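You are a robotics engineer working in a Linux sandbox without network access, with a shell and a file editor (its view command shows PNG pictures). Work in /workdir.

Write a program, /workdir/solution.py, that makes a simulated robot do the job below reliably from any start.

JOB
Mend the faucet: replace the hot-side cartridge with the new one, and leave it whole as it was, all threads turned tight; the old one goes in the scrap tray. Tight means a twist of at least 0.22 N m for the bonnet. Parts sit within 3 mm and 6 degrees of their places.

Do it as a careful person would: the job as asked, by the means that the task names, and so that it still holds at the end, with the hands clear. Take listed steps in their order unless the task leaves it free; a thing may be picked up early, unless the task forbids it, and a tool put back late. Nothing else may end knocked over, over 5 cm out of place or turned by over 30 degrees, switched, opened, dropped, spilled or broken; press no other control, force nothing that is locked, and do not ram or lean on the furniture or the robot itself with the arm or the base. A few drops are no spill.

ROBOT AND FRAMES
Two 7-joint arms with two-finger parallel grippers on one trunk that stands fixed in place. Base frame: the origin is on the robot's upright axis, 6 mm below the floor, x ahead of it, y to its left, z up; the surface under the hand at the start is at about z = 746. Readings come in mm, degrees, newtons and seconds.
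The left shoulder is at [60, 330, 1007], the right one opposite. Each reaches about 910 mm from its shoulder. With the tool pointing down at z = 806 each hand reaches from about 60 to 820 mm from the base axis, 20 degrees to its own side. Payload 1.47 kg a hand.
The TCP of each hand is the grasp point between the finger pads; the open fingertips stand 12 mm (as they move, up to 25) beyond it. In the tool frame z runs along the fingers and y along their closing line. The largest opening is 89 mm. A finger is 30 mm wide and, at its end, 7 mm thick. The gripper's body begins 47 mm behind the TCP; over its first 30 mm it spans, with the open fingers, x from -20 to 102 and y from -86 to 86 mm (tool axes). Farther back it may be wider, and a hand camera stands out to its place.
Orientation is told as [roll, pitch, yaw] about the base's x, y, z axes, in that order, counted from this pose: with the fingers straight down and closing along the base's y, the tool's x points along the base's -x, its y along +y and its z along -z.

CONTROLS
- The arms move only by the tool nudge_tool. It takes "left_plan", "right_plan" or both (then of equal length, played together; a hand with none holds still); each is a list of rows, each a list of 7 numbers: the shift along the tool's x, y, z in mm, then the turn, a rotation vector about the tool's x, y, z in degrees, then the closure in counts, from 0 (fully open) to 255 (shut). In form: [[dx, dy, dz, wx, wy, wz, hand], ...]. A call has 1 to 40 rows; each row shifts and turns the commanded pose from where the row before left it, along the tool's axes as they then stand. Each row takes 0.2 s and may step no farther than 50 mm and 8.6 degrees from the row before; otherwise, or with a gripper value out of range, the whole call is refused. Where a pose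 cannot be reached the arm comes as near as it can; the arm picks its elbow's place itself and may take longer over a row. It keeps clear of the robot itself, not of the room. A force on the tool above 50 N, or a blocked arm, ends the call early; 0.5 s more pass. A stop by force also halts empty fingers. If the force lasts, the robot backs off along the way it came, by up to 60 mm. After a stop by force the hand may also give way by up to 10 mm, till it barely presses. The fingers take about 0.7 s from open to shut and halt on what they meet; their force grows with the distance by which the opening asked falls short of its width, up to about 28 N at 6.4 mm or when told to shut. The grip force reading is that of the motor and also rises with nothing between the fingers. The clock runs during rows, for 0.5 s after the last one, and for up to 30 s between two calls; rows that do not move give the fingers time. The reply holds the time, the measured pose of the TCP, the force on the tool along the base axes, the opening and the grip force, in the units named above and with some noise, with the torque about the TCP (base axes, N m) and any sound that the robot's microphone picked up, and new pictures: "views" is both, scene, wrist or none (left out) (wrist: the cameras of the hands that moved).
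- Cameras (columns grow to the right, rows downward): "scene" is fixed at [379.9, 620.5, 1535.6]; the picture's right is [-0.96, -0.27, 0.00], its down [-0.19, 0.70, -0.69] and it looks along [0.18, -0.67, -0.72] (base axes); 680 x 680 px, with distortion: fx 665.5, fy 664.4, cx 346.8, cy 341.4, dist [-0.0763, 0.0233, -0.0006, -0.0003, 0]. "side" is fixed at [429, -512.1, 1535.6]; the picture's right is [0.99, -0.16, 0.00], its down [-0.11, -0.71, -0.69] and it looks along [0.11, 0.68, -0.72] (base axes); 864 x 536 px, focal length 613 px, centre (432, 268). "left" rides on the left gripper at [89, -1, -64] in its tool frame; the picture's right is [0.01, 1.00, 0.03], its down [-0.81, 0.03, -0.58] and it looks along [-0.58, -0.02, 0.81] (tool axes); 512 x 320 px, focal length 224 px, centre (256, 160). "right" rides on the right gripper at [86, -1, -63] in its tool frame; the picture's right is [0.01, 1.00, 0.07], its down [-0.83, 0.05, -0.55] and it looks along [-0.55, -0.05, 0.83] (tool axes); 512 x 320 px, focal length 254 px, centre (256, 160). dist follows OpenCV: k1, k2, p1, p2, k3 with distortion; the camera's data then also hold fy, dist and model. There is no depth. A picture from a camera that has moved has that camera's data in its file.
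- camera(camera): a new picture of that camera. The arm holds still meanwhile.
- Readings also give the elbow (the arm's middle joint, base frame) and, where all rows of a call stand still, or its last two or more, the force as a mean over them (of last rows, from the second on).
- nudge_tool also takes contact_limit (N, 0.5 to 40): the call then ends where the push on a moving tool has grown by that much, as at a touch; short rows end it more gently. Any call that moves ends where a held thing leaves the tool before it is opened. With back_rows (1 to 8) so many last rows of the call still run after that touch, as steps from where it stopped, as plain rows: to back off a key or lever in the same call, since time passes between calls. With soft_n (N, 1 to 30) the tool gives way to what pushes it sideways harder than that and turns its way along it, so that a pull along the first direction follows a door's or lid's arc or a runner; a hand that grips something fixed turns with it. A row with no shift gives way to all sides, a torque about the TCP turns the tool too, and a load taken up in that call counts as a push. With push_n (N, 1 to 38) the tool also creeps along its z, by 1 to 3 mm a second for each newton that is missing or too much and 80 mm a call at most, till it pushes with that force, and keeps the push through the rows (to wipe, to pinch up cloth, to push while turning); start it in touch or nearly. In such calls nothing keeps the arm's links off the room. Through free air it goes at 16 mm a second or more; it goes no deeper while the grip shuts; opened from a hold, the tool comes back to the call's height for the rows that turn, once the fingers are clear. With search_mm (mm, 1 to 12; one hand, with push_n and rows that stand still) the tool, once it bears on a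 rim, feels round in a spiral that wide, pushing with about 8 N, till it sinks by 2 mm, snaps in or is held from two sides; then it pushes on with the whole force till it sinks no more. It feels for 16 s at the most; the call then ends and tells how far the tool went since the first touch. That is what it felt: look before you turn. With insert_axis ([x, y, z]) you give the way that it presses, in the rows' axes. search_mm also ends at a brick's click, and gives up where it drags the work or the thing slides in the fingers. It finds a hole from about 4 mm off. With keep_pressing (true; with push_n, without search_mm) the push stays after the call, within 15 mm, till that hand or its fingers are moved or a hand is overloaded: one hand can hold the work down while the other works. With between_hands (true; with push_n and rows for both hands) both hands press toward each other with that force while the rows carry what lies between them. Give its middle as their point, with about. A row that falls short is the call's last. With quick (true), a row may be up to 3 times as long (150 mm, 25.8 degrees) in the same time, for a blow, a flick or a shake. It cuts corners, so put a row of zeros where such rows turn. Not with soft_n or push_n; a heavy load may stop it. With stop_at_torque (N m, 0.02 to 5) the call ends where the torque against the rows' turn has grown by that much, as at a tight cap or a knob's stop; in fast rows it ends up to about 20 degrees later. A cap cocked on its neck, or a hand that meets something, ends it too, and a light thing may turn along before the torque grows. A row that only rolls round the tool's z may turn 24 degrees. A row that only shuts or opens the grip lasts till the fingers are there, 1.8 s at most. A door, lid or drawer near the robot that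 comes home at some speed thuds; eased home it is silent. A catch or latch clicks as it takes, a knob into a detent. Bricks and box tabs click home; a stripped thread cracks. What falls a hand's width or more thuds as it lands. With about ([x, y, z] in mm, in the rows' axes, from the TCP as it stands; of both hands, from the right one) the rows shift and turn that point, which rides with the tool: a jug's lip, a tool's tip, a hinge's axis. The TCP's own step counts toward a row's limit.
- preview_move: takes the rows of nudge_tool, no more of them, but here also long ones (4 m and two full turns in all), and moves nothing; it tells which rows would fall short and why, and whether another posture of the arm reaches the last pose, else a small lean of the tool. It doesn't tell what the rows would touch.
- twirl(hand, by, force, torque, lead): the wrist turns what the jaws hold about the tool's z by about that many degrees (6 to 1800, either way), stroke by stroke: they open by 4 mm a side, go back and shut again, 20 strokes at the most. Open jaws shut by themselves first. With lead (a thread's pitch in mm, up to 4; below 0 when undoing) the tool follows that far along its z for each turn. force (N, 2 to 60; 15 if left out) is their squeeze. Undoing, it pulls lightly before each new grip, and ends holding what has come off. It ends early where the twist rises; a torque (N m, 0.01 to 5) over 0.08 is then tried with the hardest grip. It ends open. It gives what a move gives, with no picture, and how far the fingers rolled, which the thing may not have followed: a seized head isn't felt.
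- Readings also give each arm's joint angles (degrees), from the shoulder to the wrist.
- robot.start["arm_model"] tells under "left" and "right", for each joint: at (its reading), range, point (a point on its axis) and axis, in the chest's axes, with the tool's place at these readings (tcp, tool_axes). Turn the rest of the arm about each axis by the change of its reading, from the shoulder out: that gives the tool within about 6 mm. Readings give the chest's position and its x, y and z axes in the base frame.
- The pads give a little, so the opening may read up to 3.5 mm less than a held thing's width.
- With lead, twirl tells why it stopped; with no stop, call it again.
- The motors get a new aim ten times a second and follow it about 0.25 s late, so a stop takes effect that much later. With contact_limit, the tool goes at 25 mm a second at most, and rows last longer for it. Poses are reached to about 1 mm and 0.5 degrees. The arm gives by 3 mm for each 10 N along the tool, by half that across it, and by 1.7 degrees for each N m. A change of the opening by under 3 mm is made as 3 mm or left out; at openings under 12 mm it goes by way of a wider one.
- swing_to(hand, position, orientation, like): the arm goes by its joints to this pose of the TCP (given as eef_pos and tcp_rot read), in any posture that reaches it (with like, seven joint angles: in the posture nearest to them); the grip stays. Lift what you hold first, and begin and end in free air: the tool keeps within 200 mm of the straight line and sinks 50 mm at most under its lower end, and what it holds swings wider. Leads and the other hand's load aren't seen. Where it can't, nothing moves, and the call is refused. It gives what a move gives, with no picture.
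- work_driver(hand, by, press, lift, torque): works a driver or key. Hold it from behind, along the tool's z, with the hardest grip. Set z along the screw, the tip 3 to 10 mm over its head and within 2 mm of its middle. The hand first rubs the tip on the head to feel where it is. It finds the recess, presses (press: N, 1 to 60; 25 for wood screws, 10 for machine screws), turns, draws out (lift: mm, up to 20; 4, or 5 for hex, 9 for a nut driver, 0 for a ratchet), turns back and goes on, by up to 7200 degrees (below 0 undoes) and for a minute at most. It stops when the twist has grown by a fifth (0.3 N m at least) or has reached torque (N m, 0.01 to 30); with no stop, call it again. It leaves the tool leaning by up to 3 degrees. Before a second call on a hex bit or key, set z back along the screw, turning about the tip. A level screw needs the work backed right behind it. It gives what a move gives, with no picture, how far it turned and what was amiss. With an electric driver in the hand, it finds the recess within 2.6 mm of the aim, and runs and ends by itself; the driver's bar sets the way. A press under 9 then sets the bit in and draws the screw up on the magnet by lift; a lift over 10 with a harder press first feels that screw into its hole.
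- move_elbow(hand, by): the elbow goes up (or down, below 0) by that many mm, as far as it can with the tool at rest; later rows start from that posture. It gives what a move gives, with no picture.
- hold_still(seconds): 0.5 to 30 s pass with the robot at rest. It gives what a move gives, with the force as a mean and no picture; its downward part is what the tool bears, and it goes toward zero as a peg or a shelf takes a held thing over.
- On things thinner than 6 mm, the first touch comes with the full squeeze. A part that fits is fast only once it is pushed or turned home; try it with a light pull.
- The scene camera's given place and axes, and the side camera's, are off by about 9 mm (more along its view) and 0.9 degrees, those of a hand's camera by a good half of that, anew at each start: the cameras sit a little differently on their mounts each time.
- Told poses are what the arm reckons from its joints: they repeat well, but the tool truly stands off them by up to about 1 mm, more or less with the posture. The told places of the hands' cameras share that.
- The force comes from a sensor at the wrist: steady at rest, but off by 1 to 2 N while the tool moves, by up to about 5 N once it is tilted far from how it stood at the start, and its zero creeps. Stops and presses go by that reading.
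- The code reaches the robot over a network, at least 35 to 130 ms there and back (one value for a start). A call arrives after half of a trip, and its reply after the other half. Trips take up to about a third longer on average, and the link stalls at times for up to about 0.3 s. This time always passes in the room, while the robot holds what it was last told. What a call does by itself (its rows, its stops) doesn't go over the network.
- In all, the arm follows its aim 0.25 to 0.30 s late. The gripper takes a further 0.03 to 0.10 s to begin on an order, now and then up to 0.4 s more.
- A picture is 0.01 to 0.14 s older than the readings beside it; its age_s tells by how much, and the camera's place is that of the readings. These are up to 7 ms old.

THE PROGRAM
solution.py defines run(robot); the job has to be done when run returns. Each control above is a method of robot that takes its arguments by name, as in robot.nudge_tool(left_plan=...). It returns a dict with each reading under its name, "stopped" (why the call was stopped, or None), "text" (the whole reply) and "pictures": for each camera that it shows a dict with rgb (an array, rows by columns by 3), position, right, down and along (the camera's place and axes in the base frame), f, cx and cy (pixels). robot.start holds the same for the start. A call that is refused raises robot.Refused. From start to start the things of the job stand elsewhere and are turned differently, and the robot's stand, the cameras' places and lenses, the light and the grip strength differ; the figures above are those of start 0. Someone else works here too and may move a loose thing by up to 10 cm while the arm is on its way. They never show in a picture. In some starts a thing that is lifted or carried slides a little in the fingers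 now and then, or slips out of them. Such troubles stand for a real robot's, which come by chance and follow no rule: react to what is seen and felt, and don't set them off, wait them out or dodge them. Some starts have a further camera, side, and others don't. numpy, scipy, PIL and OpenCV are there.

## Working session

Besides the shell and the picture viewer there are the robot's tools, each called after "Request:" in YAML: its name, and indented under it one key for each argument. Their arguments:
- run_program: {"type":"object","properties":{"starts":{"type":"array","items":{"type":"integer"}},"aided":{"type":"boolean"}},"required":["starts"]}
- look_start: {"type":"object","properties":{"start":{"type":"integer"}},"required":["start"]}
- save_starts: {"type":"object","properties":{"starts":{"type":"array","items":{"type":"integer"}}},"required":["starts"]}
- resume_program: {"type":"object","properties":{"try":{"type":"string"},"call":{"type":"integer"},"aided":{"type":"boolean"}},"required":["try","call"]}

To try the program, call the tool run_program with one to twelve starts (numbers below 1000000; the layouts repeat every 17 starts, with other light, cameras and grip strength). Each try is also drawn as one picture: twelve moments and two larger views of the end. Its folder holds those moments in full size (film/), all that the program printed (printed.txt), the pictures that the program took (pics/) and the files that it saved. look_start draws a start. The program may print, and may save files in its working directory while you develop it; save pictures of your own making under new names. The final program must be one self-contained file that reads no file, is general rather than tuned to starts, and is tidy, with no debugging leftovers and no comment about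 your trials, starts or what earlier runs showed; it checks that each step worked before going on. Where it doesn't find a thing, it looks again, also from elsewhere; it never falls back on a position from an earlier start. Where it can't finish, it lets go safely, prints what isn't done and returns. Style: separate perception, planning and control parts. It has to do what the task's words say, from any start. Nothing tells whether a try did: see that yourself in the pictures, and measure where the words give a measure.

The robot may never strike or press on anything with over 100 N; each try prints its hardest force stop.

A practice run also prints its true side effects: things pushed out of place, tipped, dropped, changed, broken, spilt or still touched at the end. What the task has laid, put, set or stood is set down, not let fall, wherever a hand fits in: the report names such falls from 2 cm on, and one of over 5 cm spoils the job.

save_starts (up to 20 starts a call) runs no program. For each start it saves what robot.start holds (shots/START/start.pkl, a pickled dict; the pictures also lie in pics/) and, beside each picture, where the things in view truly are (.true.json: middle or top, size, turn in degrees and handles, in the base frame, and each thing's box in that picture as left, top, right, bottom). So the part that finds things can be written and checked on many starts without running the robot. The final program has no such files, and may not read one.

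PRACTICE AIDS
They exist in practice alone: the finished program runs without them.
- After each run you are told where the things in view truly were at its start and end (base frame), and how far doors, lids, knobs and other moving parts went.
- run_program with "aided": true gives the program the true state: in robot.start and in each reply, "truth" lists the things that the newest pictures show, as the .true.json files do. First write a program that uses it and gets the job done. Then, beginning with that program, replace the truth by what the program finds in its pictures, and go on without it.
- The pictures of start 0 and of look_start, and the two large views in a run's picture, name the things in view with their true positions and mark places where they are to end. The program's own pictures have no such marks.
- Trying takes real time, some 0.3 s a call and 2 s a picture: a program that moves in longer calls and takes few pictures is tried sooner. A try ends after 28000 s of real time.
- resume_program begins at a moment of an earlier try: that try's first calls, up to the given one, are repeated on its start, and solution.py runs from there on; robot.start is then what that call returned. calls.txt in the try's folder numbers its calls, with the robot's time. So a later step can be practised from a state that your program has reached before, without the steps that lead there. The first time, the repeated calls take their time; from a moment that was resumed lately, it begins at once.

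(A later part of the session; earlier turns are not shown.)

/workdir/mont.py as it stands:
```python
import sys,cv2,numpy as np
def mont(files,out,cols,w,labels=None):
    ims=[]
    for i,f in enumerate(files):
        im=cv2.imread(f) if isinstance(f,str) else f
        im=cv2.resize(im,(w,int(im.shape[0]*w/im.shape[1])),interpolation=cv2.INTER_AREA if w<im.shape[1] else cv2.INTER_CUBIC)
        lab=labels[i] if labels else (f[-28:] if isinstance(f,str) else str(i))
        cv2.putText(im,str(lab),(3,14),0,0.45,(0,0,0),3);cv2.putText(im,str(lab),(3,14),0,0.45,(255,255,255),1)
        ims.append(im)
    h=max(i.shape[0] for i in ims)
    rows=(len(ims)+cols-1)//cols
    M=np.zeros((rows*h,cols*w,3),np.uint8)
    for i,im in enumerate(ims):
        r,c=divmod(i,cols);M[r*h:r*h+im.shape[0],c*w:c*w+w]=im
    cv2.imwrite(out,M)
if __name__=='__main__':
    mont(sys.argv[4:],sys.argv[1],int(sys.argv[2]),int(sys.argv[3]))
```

View /workdir/my/scenes1.png

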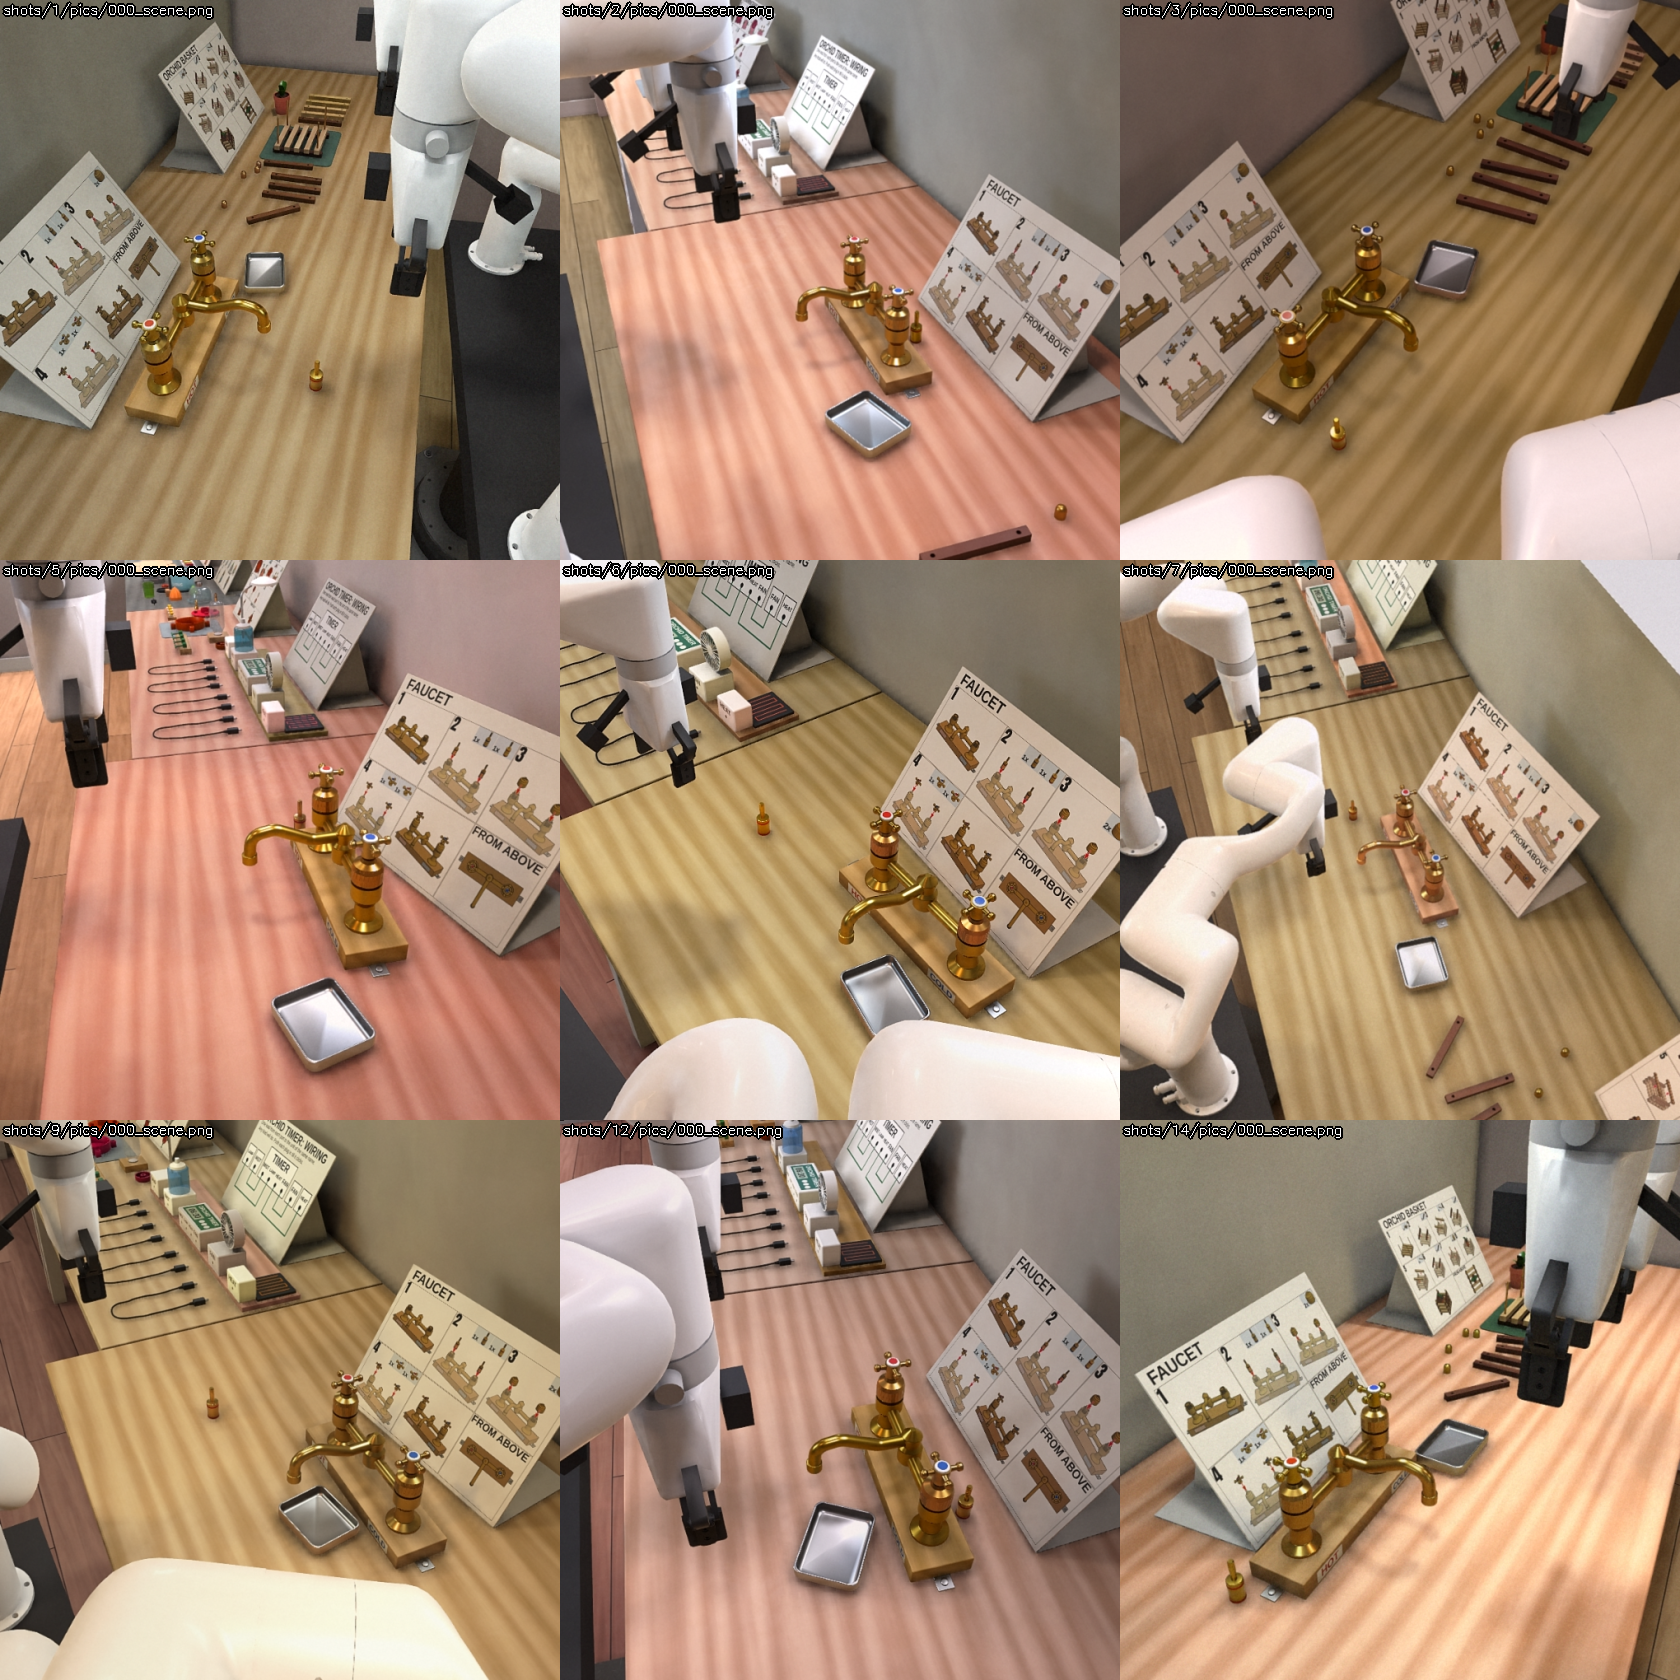

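View /workdir/my/leaf.png

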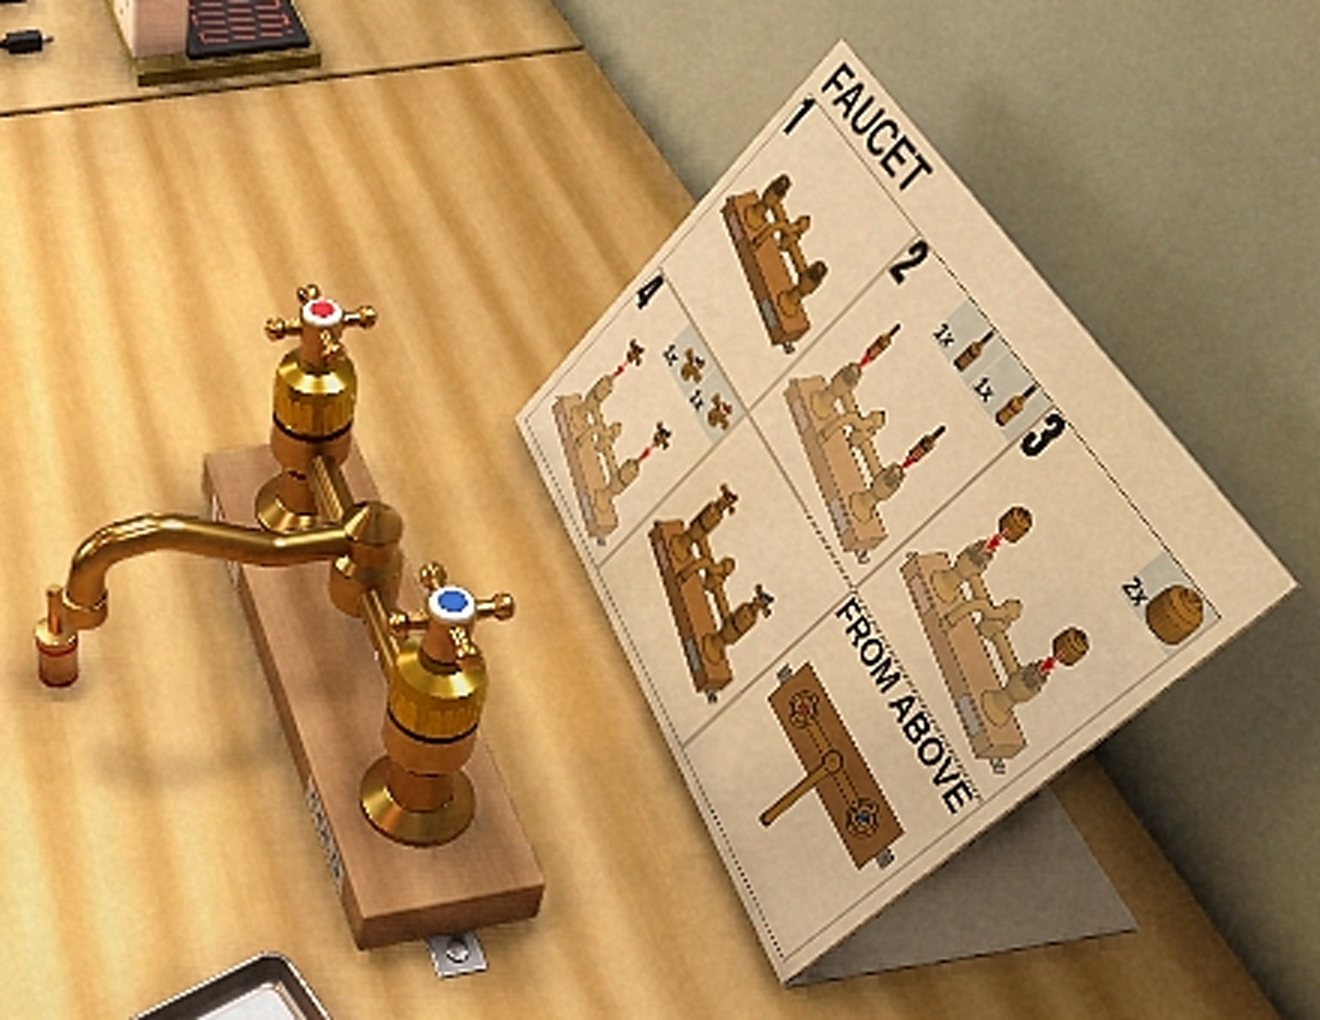

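Request:
save_starts:
  starts: [17,18,19,20,21,22,23,24,25,26,27,28,29,30,31,32,33,34,36,46]

```text
shots/17: start.pkl, pics/000_scene.true.json, pics/000_right.true.json, pics/000_left.true.json, pics/000_side.true.json
shots/18: start.pkl, pics/000_scene.true.json, pics/000_right.true.json, pics/000_left.true.json, pics/000_side.true.json
shots/19: start.pkl, pics/000_scene.true.json, pics/000_right.true.json, pics/000_left.true.json, pics/000_side.true.json
shots/20: start.pkl, pics/000_scene.true.json, pics/000_right.true.json, pics/000_left.true.json, pics/000_side.true.json
shots/21: start.pkl, pics/000_scene.true.json, pics/000_right.true.json, pics/000_left.true.json, pics/000_side.true.json
shots/22: start.pkl, pics/000_scene.true.json, pics/000_right.true.json, pics/000_left.true.json, pics/000_side.true.json
shots/23: start.pkl, pics/000_scene.true.json, pics/000_right.true.json, pics/000_left.true.json, pics/000_side.true.json
shots/24: start.pkl, pics/000_scene.true.json, pics/000_right.true.json, pics/000_left.true.json, pics/000_side.true.json
shots/25: start.pkl, pics/000_scene.true.json, pics/000_right.true.json, pics/000_left.true.json, pics/000_side.true.json
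shots/26: start.pkl, pics/000_scene.true.json, pics/000_right.true.json, pics/000_left.true.json, pics/000_side.true.json
shots/27: start.pkl, pics/000_scene.true.json, pics/000_right.true.json, pics/000_left.true.json, pics/000_side.true.json
shots/28: start.pkl, pics/000_scene.true.json, pics/000_right.true.json, pics/000_left.true.json, pics/000_side.true.json
shots/29: start.pkl, pics/000_scene.true.json, pics/000_right.true.json, pics/000_left.true.json, pics/000_side.true.json
shots/30: start.pkl, pics/000_scene.true.json, pics/000_right.true.json, pics/000_left.true.json, pics/000_side.true.json
shots/31: start.pkl, pics/000_scene.true.json, pics/000_right.true.json, pics/000_left.true.json, pics/000_side.true.json
shots/32: start.pkl, pics/000_scene.true.json, pics/000_right.true.json, pics/000_left.true.json, pics/000_side.true.json
shots/33: start.pkl, pics/000_scene.true.json, pics/000_right.true.json, pics/000_left.true.json, pics/000_side.true.json
shots/34: start.pkl, pics/000_scene.true.json, pics/000_right.true.json, pics/000_left.true.json, pics/000_side.true.json
shots/36: start.pkl, pics/000_scene.true.json, pics/000_right.true.json, pics/000_left.true.json, pics/000_side.true.json
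shots/46: start.pkl, pics/000_scene.true.json, pics/000_right.true.json, pics/000_left.true.json, pics/000_side.true.json
```

```bash
cd /workdir && cat > tr.py <<'E'
import json,glob,pickle,numpy as np,os
def truth(s):
    seen={}
    for f in sorted(glob.glob(f'shots/{s}/pics/*.true.json')):
        for t in json.load(open(f))['things']:
            t=dict(t); t.pop('box',None)
            seen[json.dumps(t)]=t
    out={}
    for t in seen.values():
        out.setdefault(t['name'],[]).append(t)
    return out
def start(s): return pickle.load(open(f'shots/{s}/start.pkl','rb'))
def allstarts(): return sorted(int(x) for x in os.listdir('shots'))
if __name__=='__main__':
  for s in sorted(allstarts(),key=lambda s:(s%17,s)):
    T=truth(s); d=start(s)
    g=lambda n,k='centre': [int(v) for v in T[n][0][k]] if n in T else None
    print(s%17,s,'hot',g('hot cross handle'),g('hot cross handle','size')[0],'cold',g('cold cross handle')[:2],'new',g('new cartridge'),'tray',g('scrap dish','top'),'side' in d['pictures'],d['pictures']['scene']['position'].astype(int), int(d['pictures']['left']['f']),int(d['pictures']['right']['f']))
E
python3 tr.py
```

```text
0 0 hot [634, 226, 912] 60 cold [646, 14] new [479, 150, 782] tray [540, -120, 750] True [ 379  620 1535] 224 254
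0 17 hot [634, 226, 912] 60 cold [646, 15] new [479, 150, 782] tray [540, -120, 750] True [ 405 -365 1608] 240 231
0 34 hot [634, 226, 912] 60 cold [646, 14] new [479, 150, 782] tray [540, -120, 750] True [ 267  682 1423] 258 253
1 1 hot [694, 169, 921] 63 cold [680, -51] new [431, 109, 786] tray [582, -165, 753] True [ 389  652 1527] 267 232
1 18 hot [695, 168, 921] 63 cold [680, -51] new [431, 109, 786] tray [582, -165, 753] True [ 158 -574 1452] 267 253
2 2 hot [658, 94, 881] 55 cold [652, -98] new [724, -32, 763] tray [548, -210, 735] True [ 184 -978 1497] 237 258
2 19 hot [658, 94, 881] 55 cold [652, -98] new [724, -32, 763] tray [548, -210, 735] True [ 422 -547 1541] 270 265
2 36 hot [658, 94, 881] 55 cold [652, -98] new [724, -32, 763] tray [548, -210, 735] True [ -121 -1166  1767] 233 271
3 3 hot [634, 159, 894] 59 cold [633, -47] new [520, 213, 767] tray [551, -177, 736] True [ 153  628 1709] 260 261
3 20 hot [634, 159, 894] 59 cold [633, -47] new [520, 213, 767] tray [551, -177, 736] True [ 156 -497 1498] 227 222
4 4 hot [678, 170, 908] 59 cold [699, -37] new [447, 185, 780] tray [610, -200, 749] True [ 134 -626 1434] 228 243
4 21 hot [678, 170, 908] 59 cold [699, -37] new [447, 185, 780] tray [610, -200, 749] True [ 267  496 1615] 271 254
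5 5 hot [704, 165, 912] 59 cold [703, -43] new [685, 258, 784] tray [597, -191, 754] True [ 441 -699 1379] 251 269
5 22 hot [704, 165, 912] 59 cold [703, -43] new [685, 258, 784] tray [597, -191, 754] True [ 573 -841 1636] 268 252
6 6 hot [677, 47, 908] 61 cold [654, -165] new [613, 298, 776] tray [528, -118, 745] True [  41 -571 1722] 229 247
6 23 hot [677, 47, 908] 61 cold [654, -165] new [613, 298, 776] tray [528, -118, 745] True [ 427  659 1464] 270 251
7 7 hot [655, 90, 895] 56 cold [643, -104] new [561, 191, 775] tray [552, -251, 746] True [ 189 -927 2185] 234 230
7 24 hot [655, 90, 895] 56 cold [643, -104] new [561, 191, 775] tray [552, -251, 746] True [ 152  551 1726] 219 232
8 8 hot [686, 119, 885] 54 cold [707, -69] new [587, 182, 768] tray [623, -210, 741] True [ 337 -655 1886] 264 245
8 25 hot [686, 119, 885] 54 cold [707, -69] new [587, 182, 768] tray [623, -210, 741] True [ 231 -961 1940] 242 259
9 9 hot [685, 360, 900] 59 cold [670, 155] new [523, 566, 774] tray [563, 236, 743] True [ 116 -451 1675] 230 264
9 26 hot [685, 360, 900] 59 cold [670, 155] new [523, 566, 774] tray [563, 236, 743] True [ 323  780 1562] 256 261
10 10 hot [688, 71, 904] 59 cold [710, -136] new [572, -143, 776] tray [610, -285, 745] True [ 317 -923 1728] 258 224
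10 27 hot [688, 71, 904] 59 cold [710, -136] new [572, -143, 776] tray [610, -285, 745] True [  30  477 1731] 230 244
11 11 hot [647, 79, 900] 57 cold [642, -121] new [528, 335, 777] tray [546, -244, 748] True [ 239 -666 1374] 268 225
11 28 hot [647, 79, 900] 57 cold [642, -121] new [528, 335, 777] tray [546, -244, 748] True [ 163 -676 1749] 229 256
12 12 hot [671, 149, 898] 60 cold [661, -59] new [733, -30, 769] tray [526, -34, 738] True [ 387 -487 1514] 226 233
12 29 hot [671, 149, 898] 60 cold [661, -59] new [733, -30, 769] tray [526, -34, 738] True [ 380 -620 1426] 239 217
12 46 hot [671, 149, 898] 60 cold [661, -60] new [733, -30, 769] tray [526, -34, 738] True [ 268 -588 1345] 223 243
13 13 hot [701, 144, 899] 58 cold [686, -58] new [587, 140, 774] tray [580, -212, 744] True [ 418 1037 1602] 244 237
13 30 hot [701, 144, 899] 58 cold [686, -58] new [587, 139, 774] tray [580, -212, 744] True [ 518  685 1505] 257 222
14 14 hot [678, 72, 897] 58 cold [667, -132] new [719, 166, 771] tray [580, -253, 741] True [ 298  560 1370] 232 238
14 31 hot [678, 72, 897] 58 cold [667, -132] new [719, 166, 771] tray [580, -253, 741] True [ 202 -913 1670] 220 243
15 15 hot [640, 112, 884] 56 cold [652, -84] new [557, 317, 763] tray [554, -241, 734] True [ 342 -517 1572] 230 262
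15 32 hot [640, 112, 884] 56 cold [652, -84] new [557, 317, 763] tray [554, -241, 734] True [ -187 -1029  2237] 272 231
16 16 hot [660, 184, 902] 62 cold [649, -33] new [490, 42, 768] tray [530, -153, 736] True [  46  573 1656] 268 255
16 33 hot [659, 185, 902] 62 cold [649, -32] new [490, 43, 768] tray [530, -153, 736] True [ 370 -624 1384] 249 220
```

```bash
cd /workdir && mkdir -p dev && cat > dev/lib0.py <<'E'
import numpy as np, cv2, time
from scipy.spatial.transform import Rotation as Rot
DOWN=np.diag([-1.,1.,-1.])
def rot(roll=0,pitch=0,yaw=0): return Rot.from_euler('xyz',[roll,pitch,yaw],degrees=True).as_matrix()@DOWN
class Bot:
    def __init__(s,robot):
        s.r=robot; s.last=robot.start; s.grip={'left':0,'right':0}; s.n=0
    def call(s,name,show=True,**k):
        out=getattr(s.r,name)(**k); s.n+=1
        if 'left_eef_pos' in out: s.last=out
        return out
    def pose(s,h): return np.array(s.last[h+'_eef_pos'],float),rot(*s.last[h+'_tcp_rot'])
    def show(s,h,tag=''):
        o=s.last
        extra=[l for l in o['text'].split('\n') if not l.startswith(('left_','right_','chest','time_s'))]
        print(s.n,tag,'t',o['time_s'],o[h+'_eef_pos'],o[h+'_tcp_rot'],'F',o[h+'_force'],'M',o[h+'_moment'],'w',o[h+'_gripper_width'],o[h+'_gripper_force'],'q',o[h+'_joint angles'],o['stopped'],extra)
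    def rows(s,h,p,R,step=40,ang=8,grip=None):
        p0,R0=s.pose(h)
        if R is None: R=R0
        rv=Rot.from_matrix(R0.T@R).as_rotvec(degrees=True); d=np.array(p,float)-p0
        n=int(max(1,np.ceil(np.linalg.norm(d)/step),np.ceil(np.linalg.norm(rv)/ang)))
        if grip is not None: s.grip[h]=grip
        rows=[];Rc=R0
        for i in range(n):
            rows.append([*map(float,Rc.T@d/n),*map(float,rv/n),s.grip[h]]); Rc=Rc@Rot.from_rotvec(rv/n,degrees=True).as_matrix()
        return rows
    def go(s,h,p,R=None,step=40,ang=8,grip=None,tag='go',still=0,**k):
        rows=s.rows(h,p,R,step,ang,grip)+[[0,0,0,0,0,0,s.grip[h]]]*still
        for i in range(0,len(rows),40):
            o=s.call('nudge_tool',**{h+'_plan':rows[i:i+40]},**k)
            if o['stopped']: break
        s.show(h,tag); return o
    def plan(s,h,rows,tag='plan',**k):
        o=s.call('nudge_tool',**{h+'_plan':rows},**k); s.grip[h]=rows[-1][6]; s.show(h,tag); return o
    def hand(s,h,g): return s.plan(h,[[0,0,0,0,0,0,int(g)]],'grip')
    def pic(s,c):
        o=s.call('camera',camera=c); return o
def find(o,name): return [t for t in o['truth'] if t['name']==name]
def tshow(o):
    for t in o.get('truth',[]):
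        if t['name'] in('hot cross handle','bonnet','new cartridge') or 'cartridge' in t['name']: print('     T',{k:v for k,v in t.items() if k!='box'})
E
cat > dev/e1.py <<'E'
def run(robot):
    b=Bot(robot); print(robot.start['truth']); print([x for x in dir(robot) if not x.startswith('_')])
    H=np.array([634,226,912.])
    b.go('left',H+[-60,0,110],rot()); o=b.pic('left'); print(o.keys()); print(o['text'])
    b.go('left',H+[0,0,60],rot()); o=b.pic('left')
    b.go('left',H+[0,0,35],rot(yaw=3)); o=b.pic('left'); b.pic('scene'); b.pic('side')
    b.go('left',H+[0,0,35],rot(yaw=-42)); o=b.pic('left')
    for g in (50,100,150,200,230,255,0): b.hand('left',g); b.pic('left')
    b.go('right',[480,0,980],rot(yaw=50,pitch=-10)); b.pic('right')
    b.go('left',H+[0,0,5],rot(yaw=-42),contact_limit=5); o=b.pic('left'); b.pic('right')
    b.hand('left',255); o=b.pic('left'); tshow(o);b.pic('right')
    for i in range(8):
        b.plan('left',[[0,0,-2,0,0,0,255]]+[[0,0,0,0,0,0,255]]*2)
    o=b.pic('left'); tshow(o);b.pic('right')
    b.plan('left',[[0,0,-10,0,0,0,255]]*2)
    o=b.pic('left'); tshow(o);o=b.pic('right'); tshow(o)
E
cat dev/lib0.py dev/e1.py > solution.py
```

```text
(no output)
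```

Request:
run_program:
  starts: [0]
  aided: true

```text
start 0: the program ran to its end; ended at 38 s after 45 calls; force stops 0; side effects: tap handle hot is still touched; picture: runs/003_start0/film.png
truly, at the start (base frame, mm): new cartridge middle [479.0, 150.0, 782.0], turned 15.0 degrees; bonnet middle [634.0, 226.0, 876.0], turned -137.0 degrees; hot cross handle middle [634.0, 226.0, 912.0], turned -87.0 degrees; bonnet middle [646.0, 14.0, 874.0], turned -87.0 degrees; cold cross handle middle [646.0, 14.0, 912.0], turned -87.0 degrees; scrap dish top [540.0, -120.0, 750.0], turned -70.0 degrees; scrap tray middle [540.0, -120.0, 758.0], turned -70.0 degrees
truly, at the end (base frame, mm): new cartridge middle [479.0, 150.0, 782.0], turned 15.0 degrees; bonnet middle [634.0, 226.0, 876.0], turned -137.0 degrees; hot cross handle middle [634.0, 226.0, 948.0], turned -86.0 degrees; bonnet middle [646.0, 14.0, 874.0], turned -87.0 degrees; cold cross handle middle [646.0, 14.0, 912.0], turned -87.0 degrees; hot-side cartridge middle [633.0, 226.0, 880.0], turned -86.0 degrees; scrap dish top [540.0, -120.0, 750.0], turned -70.0 degrees; scrap tray middle [540.0, -120.0, 758.0], turned -70.0 degrees; faucet leaflet middle [890.0, 109.0, 876.0], turned -89.0 degrees; dark slat middle [619.0, -342.0, 754.0], turned -168.0 degrees
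ts allow a turn about the tool's z of: [0.0, -360.0]"]
     T {'name': 'new cartridge', 'centre': [479.0, 150.0, 782.0], 'size': [23.0, 23.0, 71.0], 'yaw': 15.0, 'tilt': 0, 'foot_top_z': [746.0, 817.0]}
     T {'name': 'bonnet', 'centre': [634.0, 226.0, 876.0], 'size': [45.0, 45.0, 37.0], 'yaw': -137.0, 'tilt': 0, 'foot_top_z': [857.0, 895.0]}
     T {'name': 'hot cross handle', 'centre': [634.0, 226.0, 926.0], 'size': [60.0, 60.0, 29.0], 'yaw': -86.0, 'tilt': 0, 'foot_top_z': [911.0, 941.0]}
     T {'name': 'bonnet', 'centre': [646.0, 14.0, 874.0], 'size': [45.0, 45.0, 37.0], 'yaw': -87.0, 'tilt': 0, 'foot_top_z': [855.0, 893.0]}
     T {'name': 'hot-side cartridge', 'centre': [633.0, 226.0, 880.0], 'size': [23.0, 23.0, 71.0], 'yaw': -86.0, 'tilt': 0, 'foot_top_z': [845.0, 916.0]}
43 plan t 38.2 [634.2, 226.6, 951.3] [-0.1, 0.0, -42.3] F [0.2, -0.1, -1.0] M [0.01, 0.04, 0.01] w 47.5 27.6 q [-40.9, 72.8, 101.3, 84.3, -73.5, 102.4, -175.4] None ["left joints allow a turn about the tool's z of: [0.0, -360.0]"]
     T {'name': 'new cartridge', 'centre': [479.0, 150.0, 782.0], 'size': [23.0, 23.0, 71.0], 'yaw': 15.0, 'tilt': 0, 'foot_top_z': [746.0, 817.0]}
     T {'name': 'bonnet', 'centre': [634.0, 226.0, 876.0], 'size': [45.0, 45.0, 37.0], 'yaw': -137.0, 'tilt': 0, 'foot_top_z': [857.0, 895.0]}
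     T {'name': 'hot cross handle', 'centre': [634.0, 226.0, 948.0], 'size': [60.0, 60.0, 29.0], 'yaw': -86.0, 'tilt': 0, 'foot_top_z': [933.0, 963.0]}
     T {'name': 'bonnet', 'centre': [646.0, 14.0, 874.0], 'size': [45.0, 45.0, 37.0], 'yaw': -87.0, 'tilt': 0, 'foot_top_z': [855.0, 893.0]}
     T {'name': 'hot-side cartridge', 'centre': [633.0, 226.0, 880.0], 'size': [23.0, 23.0, 71.0], 'yaw': -86.0, 'tilt': 0, 'foot_top_z': [845.0, 916.0]}
     T {'name': 'new cartridge', 'centre': [479.0, 150.0, 782.0], 'size': [23.0, 23.0, 71.0], 'yaw': 15.0, 'tilt': 0, 'foot_top_z': [746.0, 817.0]}
     T {'name': 'bonnet', 'centre': [634.0, 226.0, 876.0], 'size': [45.0, 45.0, 37.0], 'yaw': -137.0, 'tilt': 0, 'foot_top_z': [857.0, 895.0]}
     T {'name': 'hot cross handle', 'centre': [634.0, 226.0, 948.0], 'size': [60.0, 60.0, 29.0], 'yaw': -86.0, 'tilt': 0, 'foot_top_z': [933.0, 963.0]}
     T {'name': 'bonnet', 'centre': [646.0, 14.0, 874.0], 'size': [45.0, 45.0, 37.0], 'yaw': -87.0, 'tilt': 0, 'foot_top_z': [855.0, 893.0]}
     T {'name': 'hot-side cartridge', 'centre': [633.0, 226.0, 880.0], 'size': [23.0, 23.0, 71.0], 'yaw': -86.0, 'tilt': 0, 'foot_top_z': [845.0, 916.0]}
```

```bash
cd /workdir && ls runs/003_start0 runs/003_start0/pics; grep -v "^     T" runs/003_start0/printed.txt | cut -c1-330
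```

```text
runs/003_start0:
calls.txt
film
film.png
pics
printed.txt
solution.py

runs/003_start0/pics:
000_left.json
000_left.png
000_right.json
000_right.png
000_scene.json
000_scene.png
000_side.json
000_side.png
002_left.json
002_left.png
004_left.json
004_left.png
007_left.json
007_left.png
008_scene.json
008_scene.png
009_side.json
009_side.png
011_left.json
011_left.png
013_left.json
013_left.png
016_left.json
016_left.png
018_left.json
018_left.png
020_left.json
020_left.png
022_left.json
022_left.png
025_left.json
025_left.png
027_left.json
027_left.png
030_right.json
030_right.png
032_left.json
032_left.png
033_right.json
033_right.png
035_left.json
035_left.png
036_right.json
036_right.png
047_left.json
047_left.png
048_right.json
048_right.png
050_left.json
050_left.png
051_right.json
051_right.png
[{'name': 'new cartridge', 'centre': [479.0, 150.0, 782.0], 'size': [23.0, 23.0, 71.0], 'yaw': 15.0, 'tilt': 0, 'foot_top_z': [746.0, 817.0]}, {'name': 'bonnet', 'centre': [634.0, 226.0, 876.0], 'size': [45.0, 45.0, 37.0], 'yaw': -137.0, 'tilt': 0, 'foot_top_z': [857.0, 895.0]}, {'name': 'hot cross handle', 'centre': [634.0, 226
['Refused', 'start']
1 go t 2.2 [574.3, 226.3, 1021.7] [0.0, 0.2, 0.1] F [0.2, -0.3, 0.0] M [0.04, 0.05, 0.0] w 88.8 0.0 q [54.0, 13.1, -47.9, 96.5, 10.0, 75.1, -175.6] None ["left joints allow a turn about the tool's z of: [0.0, -360.0]"]
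dict_keys(['stopped', 'text', 'taken', 'truth', 'pictures'])
taken
3 go t 4.1 [634.2, 225.2, 973.2] [0.1, -0.2, 0.0] F [0.4, 0.1, -0.3] M [-0.01, 0.07, 0.0] w 88.8 0.1 q [27.9, 23.3, -21.9, 87.1, 8.9, 71.2, -175.2] None ["left joints allow a turn about the tool's z of: [0.0, -360.0]"]
5 go t 5.8 [633.8, 225.9, 946.3] [-0.1, 0.2, 2.7] F [0.4, -0.3, 0.0] M [0.05, 0.08, 0.01] w 88.8 0.0 q [27.8, 24.3, -21.6, 90.1, 9.5, 67.6, -173.1] None ["left joints allow a turn about the tool's z of: [0.0, -360.0]"]
9 go t 8.8 [633.0, 224.7, 946.9] [0.3, -0.1, -41.5] F [0.4, 0.0, 0.4] M [0.01, 0.06, 0.0] w 88.8 0.1 q [-41.9, 69.5, 97.5, 85.7, -70.2, 98.5, -174.9] None ["left joints allow a turn about the tool's z of: [0.0, -360.0]"]
11 grip t 10.8 [633.5, 226.3, 946.8] [0.3, -0.1, -41.6] F [0.2, -0.3, -0.1] M [0.04, 0.03, 0.01] w 72.0 0.1 q [-42.0, 69.4, 97.5, 85.6, -70.1, 98.5, -175.1] None ["left joints allow a turn about the tool's z of: [0.0, -360.0]"]
13 grip t 11.9 [633.5, 226.3, 946.8] [0.3, -0.1, -41.6] F [0.2, -0.2, -0.1] M [0.03, 0.04, 0.0] w 54.0 0.0 q [-42.0, 69.4, 97.5, 85.6, -70.1, 98.5, -175.1] None ["left joints allow a turn about the tool's z of: [0.0, -360.0]"]
15 grip t 13.3 [633.5, 226.3, 946.7] [0.3, -0.1, -41.6] F [0.3, -0.3, 0.0] M [0.05, 0.05, 0.0] w 36.7 0.0 q [-42.0, 69.4, 97.5, 85.6, -70.1, 98.5, -175.1] None ["left joints allow a turn about the tool's z of: [0.0, -360.0]"]
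17 grip t 14.9 [633.7, 225.9, 948.2] [0.3, -0.1, -41.6] F [-3.1, 0.3, 2.3] M [0.0, 0.05, 0.03] w 23.3 16.2 q [-41.9, 69.4, 97.6, 85.4, -70.0, 98.6, -175.2] None ["left joints allow a turn about the tool's z of: [0.0, -360.0]"]
19 grip t 16.4 [633.7, 225.9, 948.2] [0.2, -0.1, -41.6] F [-3.1, 0.3, 2.3] M [-0.01, 0.06, 0.03] w 23.3 27.1 q [-41.9, 69.3, 97.5, 85.4, -70.0, 98.6, -175.2] None ["left joints allow a turn about the tool's z of: [0.0, -360.0]"]
21 grip t 17.4 [633.7, 225.9, 948.2] [0.2, -0.1, -41.6] F [-3.0, 0.3, 2.3] M [0.0, 0.07, 0.03] w 23.3 27.4 q [-41.9, 69.3, 97.5, 85.4, -70.0, 98.6, -175.2] None ["left joints allow a turn about the tool's z of: [0.0, -360.0]"]
23 grip t 19.3 [633.8, 226.2, 948.1] [0.3, -0.1, -41.5] F [0.1, 0.0, 0.0] M [0.0, 0.03, 0.0] w 88.8 0.0 q [-42.0, 69.3, 97.5, 85.5, -70.0, 98.6, -175.2] None ["left joints allow a turn about the tool's z of: [0.0, -360.0]"]
25 go t 22.7 [480.0, 0.7, 979.8] [-0.3, -9.8, 50.0] F [-0.5, -0.5, 0.0] M [0.09, -0.06, -0.01] w 88.8 0.1 q [146.4, -58.0, -79.4, 106.9, -61.1, 81.0, -153.3] None ["right joints allow a turn about the tool's z of: [360.0, -20.0]"]
27 go t 24.9 [634.5, 226.0, 915.3] [0.3, -0.1, -42.1] F [0.2, 0.1, 0.1] M [-0.02, 0.04, 0.02] w 88.8 0.1 q [-43.0, 71.2, 95.1, 88.5, -71.6, 95.3, -174.9] None ["left joints allow a turn about the tool's z of: [0.0, -360.0]"]
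30 grip t 26.9 [634.6, 225.9, 915.6] [-0.2, 0.0, -42.4] F [0.4, 0.2, -0.1] M [-0.02, 0.06, -0.02] w 47.5 27.9 q [-42.8, 71.2, 95.0, 88.0, -71.2, 95.4, -175.4] None ["left joints allow a turn about the tool's z of: [0.0, -360.0]"]
33 plan t 28.3 [634.6, 225.9, 915.6] [-0.2, 0.1, -42.4] F [0.5, -0.4, -5.0] M [-0.01, 0.04, -0.02] w 47.5 27.7 q [-42.8, 71.2, 95.0, 88.0, -71.1, 95.4, -175.5] None ["left joints allow a turn about the tool's z of: [0.0, -360.0]"]
34 plan t 29.5 [634.6, 225.9, 915.6] [-0.2, 0.2, -42.4] F [0.4, -0.8, -10.8] M [0.02, 0.09, -0.01] w 47.5 27.9 q [-42.7, 71.1, 94.9, 87.9, -71.1, 95.5, -175.5] None ["left joints allow a turn about the tool's z of: [0.0, -360.0]"]
35 plan t 30.8 [635.0, 226.0, 921.9] [0.0, -0.1, -42.3] F [1.1, -0.3, -5.1] M [0.03, 0.08, 0.0] w 47.5 28.0 q [-42.7, 70.7, 95.4, 87.6, -70.8, 95.7, -175.5] None ["left joints allow a turn about the tool's z of: [0.0, -360.0]", 'heard: pop']
36 plan t 32.0 [634.8, 226.3, 921.9] [-0.1, 0.0, -42.3] F [0.6, 0.6, -5.4] M [0.03, 0.07, 0.0] w 47.5 27.0 q [-42.5, 71.6, 96.2, 87.3, -71.7, 96.7, -175.4] None ["left joints allow a turn about the tool's z of: [0.0, -360.0]"]
37 plan t 33.2 [634.1, 226.4, 922.9] [-0.1, 0.1, -42.3] F [0.3, -0.4, -9.0] M [0.05, 0.08, 0.0] w 47.5 27.5 q [-42.5, 71.5, 96.2, 87.4, -71.5, 96.8, -175.4] None ["left joints allow a turn about the tool's z of: [0.0, -360.0]"]
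38 plan t 34.5 [634.2, 226.2, 925.3] [-0.1, 0.1, -42.3] F [-0.1, 0.1, -8.9] M [0.02, 0.05, 0.01] w 47.5 27.1 q [-42.5, 71.3, 96.3, 87.1, -71.4, 97.0, -175.5] None ["left joints allow a turn about the tool's z of: [0.0, -360.0]"]
39 plan t 35.7 [634.6, 226.1, 929.7] [-0.1, -0.1, -42.3] F [0.4, -0.4, -3.3] M [0.03, 0.04, 0.0] w 47.5 27.3 q [-42.4, 71.0, 96.6, 86.8, -71.1, 97.2, -175.6] None ["left joints allow a turn about the tool's z of: [0.0, -360.0]"]
40 plan t 36.9 [634.4, 226.9, 929.6] [-0.1, 0.1, -42.3] F [0.1, 0.4, -5.6] M [0.06, 0.05, 0.0] w 47.5 27.2 q [-42.2, 71.9, 97.4, 86.6, -72.0, 98.2, -175.4] None ["left joints allow a turn about the tool's z of: [0.0, -360.0]"]
43 plan t 38.2 [634.2, 226.6, 951.3] [-0.1, 0.0, -42.3] F [0.2, -0.1, -1.0] M [0.01, 0.04, 0.01] w 47.5 27.6 q [-40.9, 72.8, 101.3, 84.3, -73.5, 102.4, -175.4] None ["left joints allow a turn about the tool's z of: [0.0, -360.0]"]
```

```bash
cd /workdir && python3 mont.py my/m.png 2 900 runs/003_start0/pics/{002_left,004_left,011_left,022_left,035_left,036_right,050_left,051_right}.png
```

```text
(no output)
```

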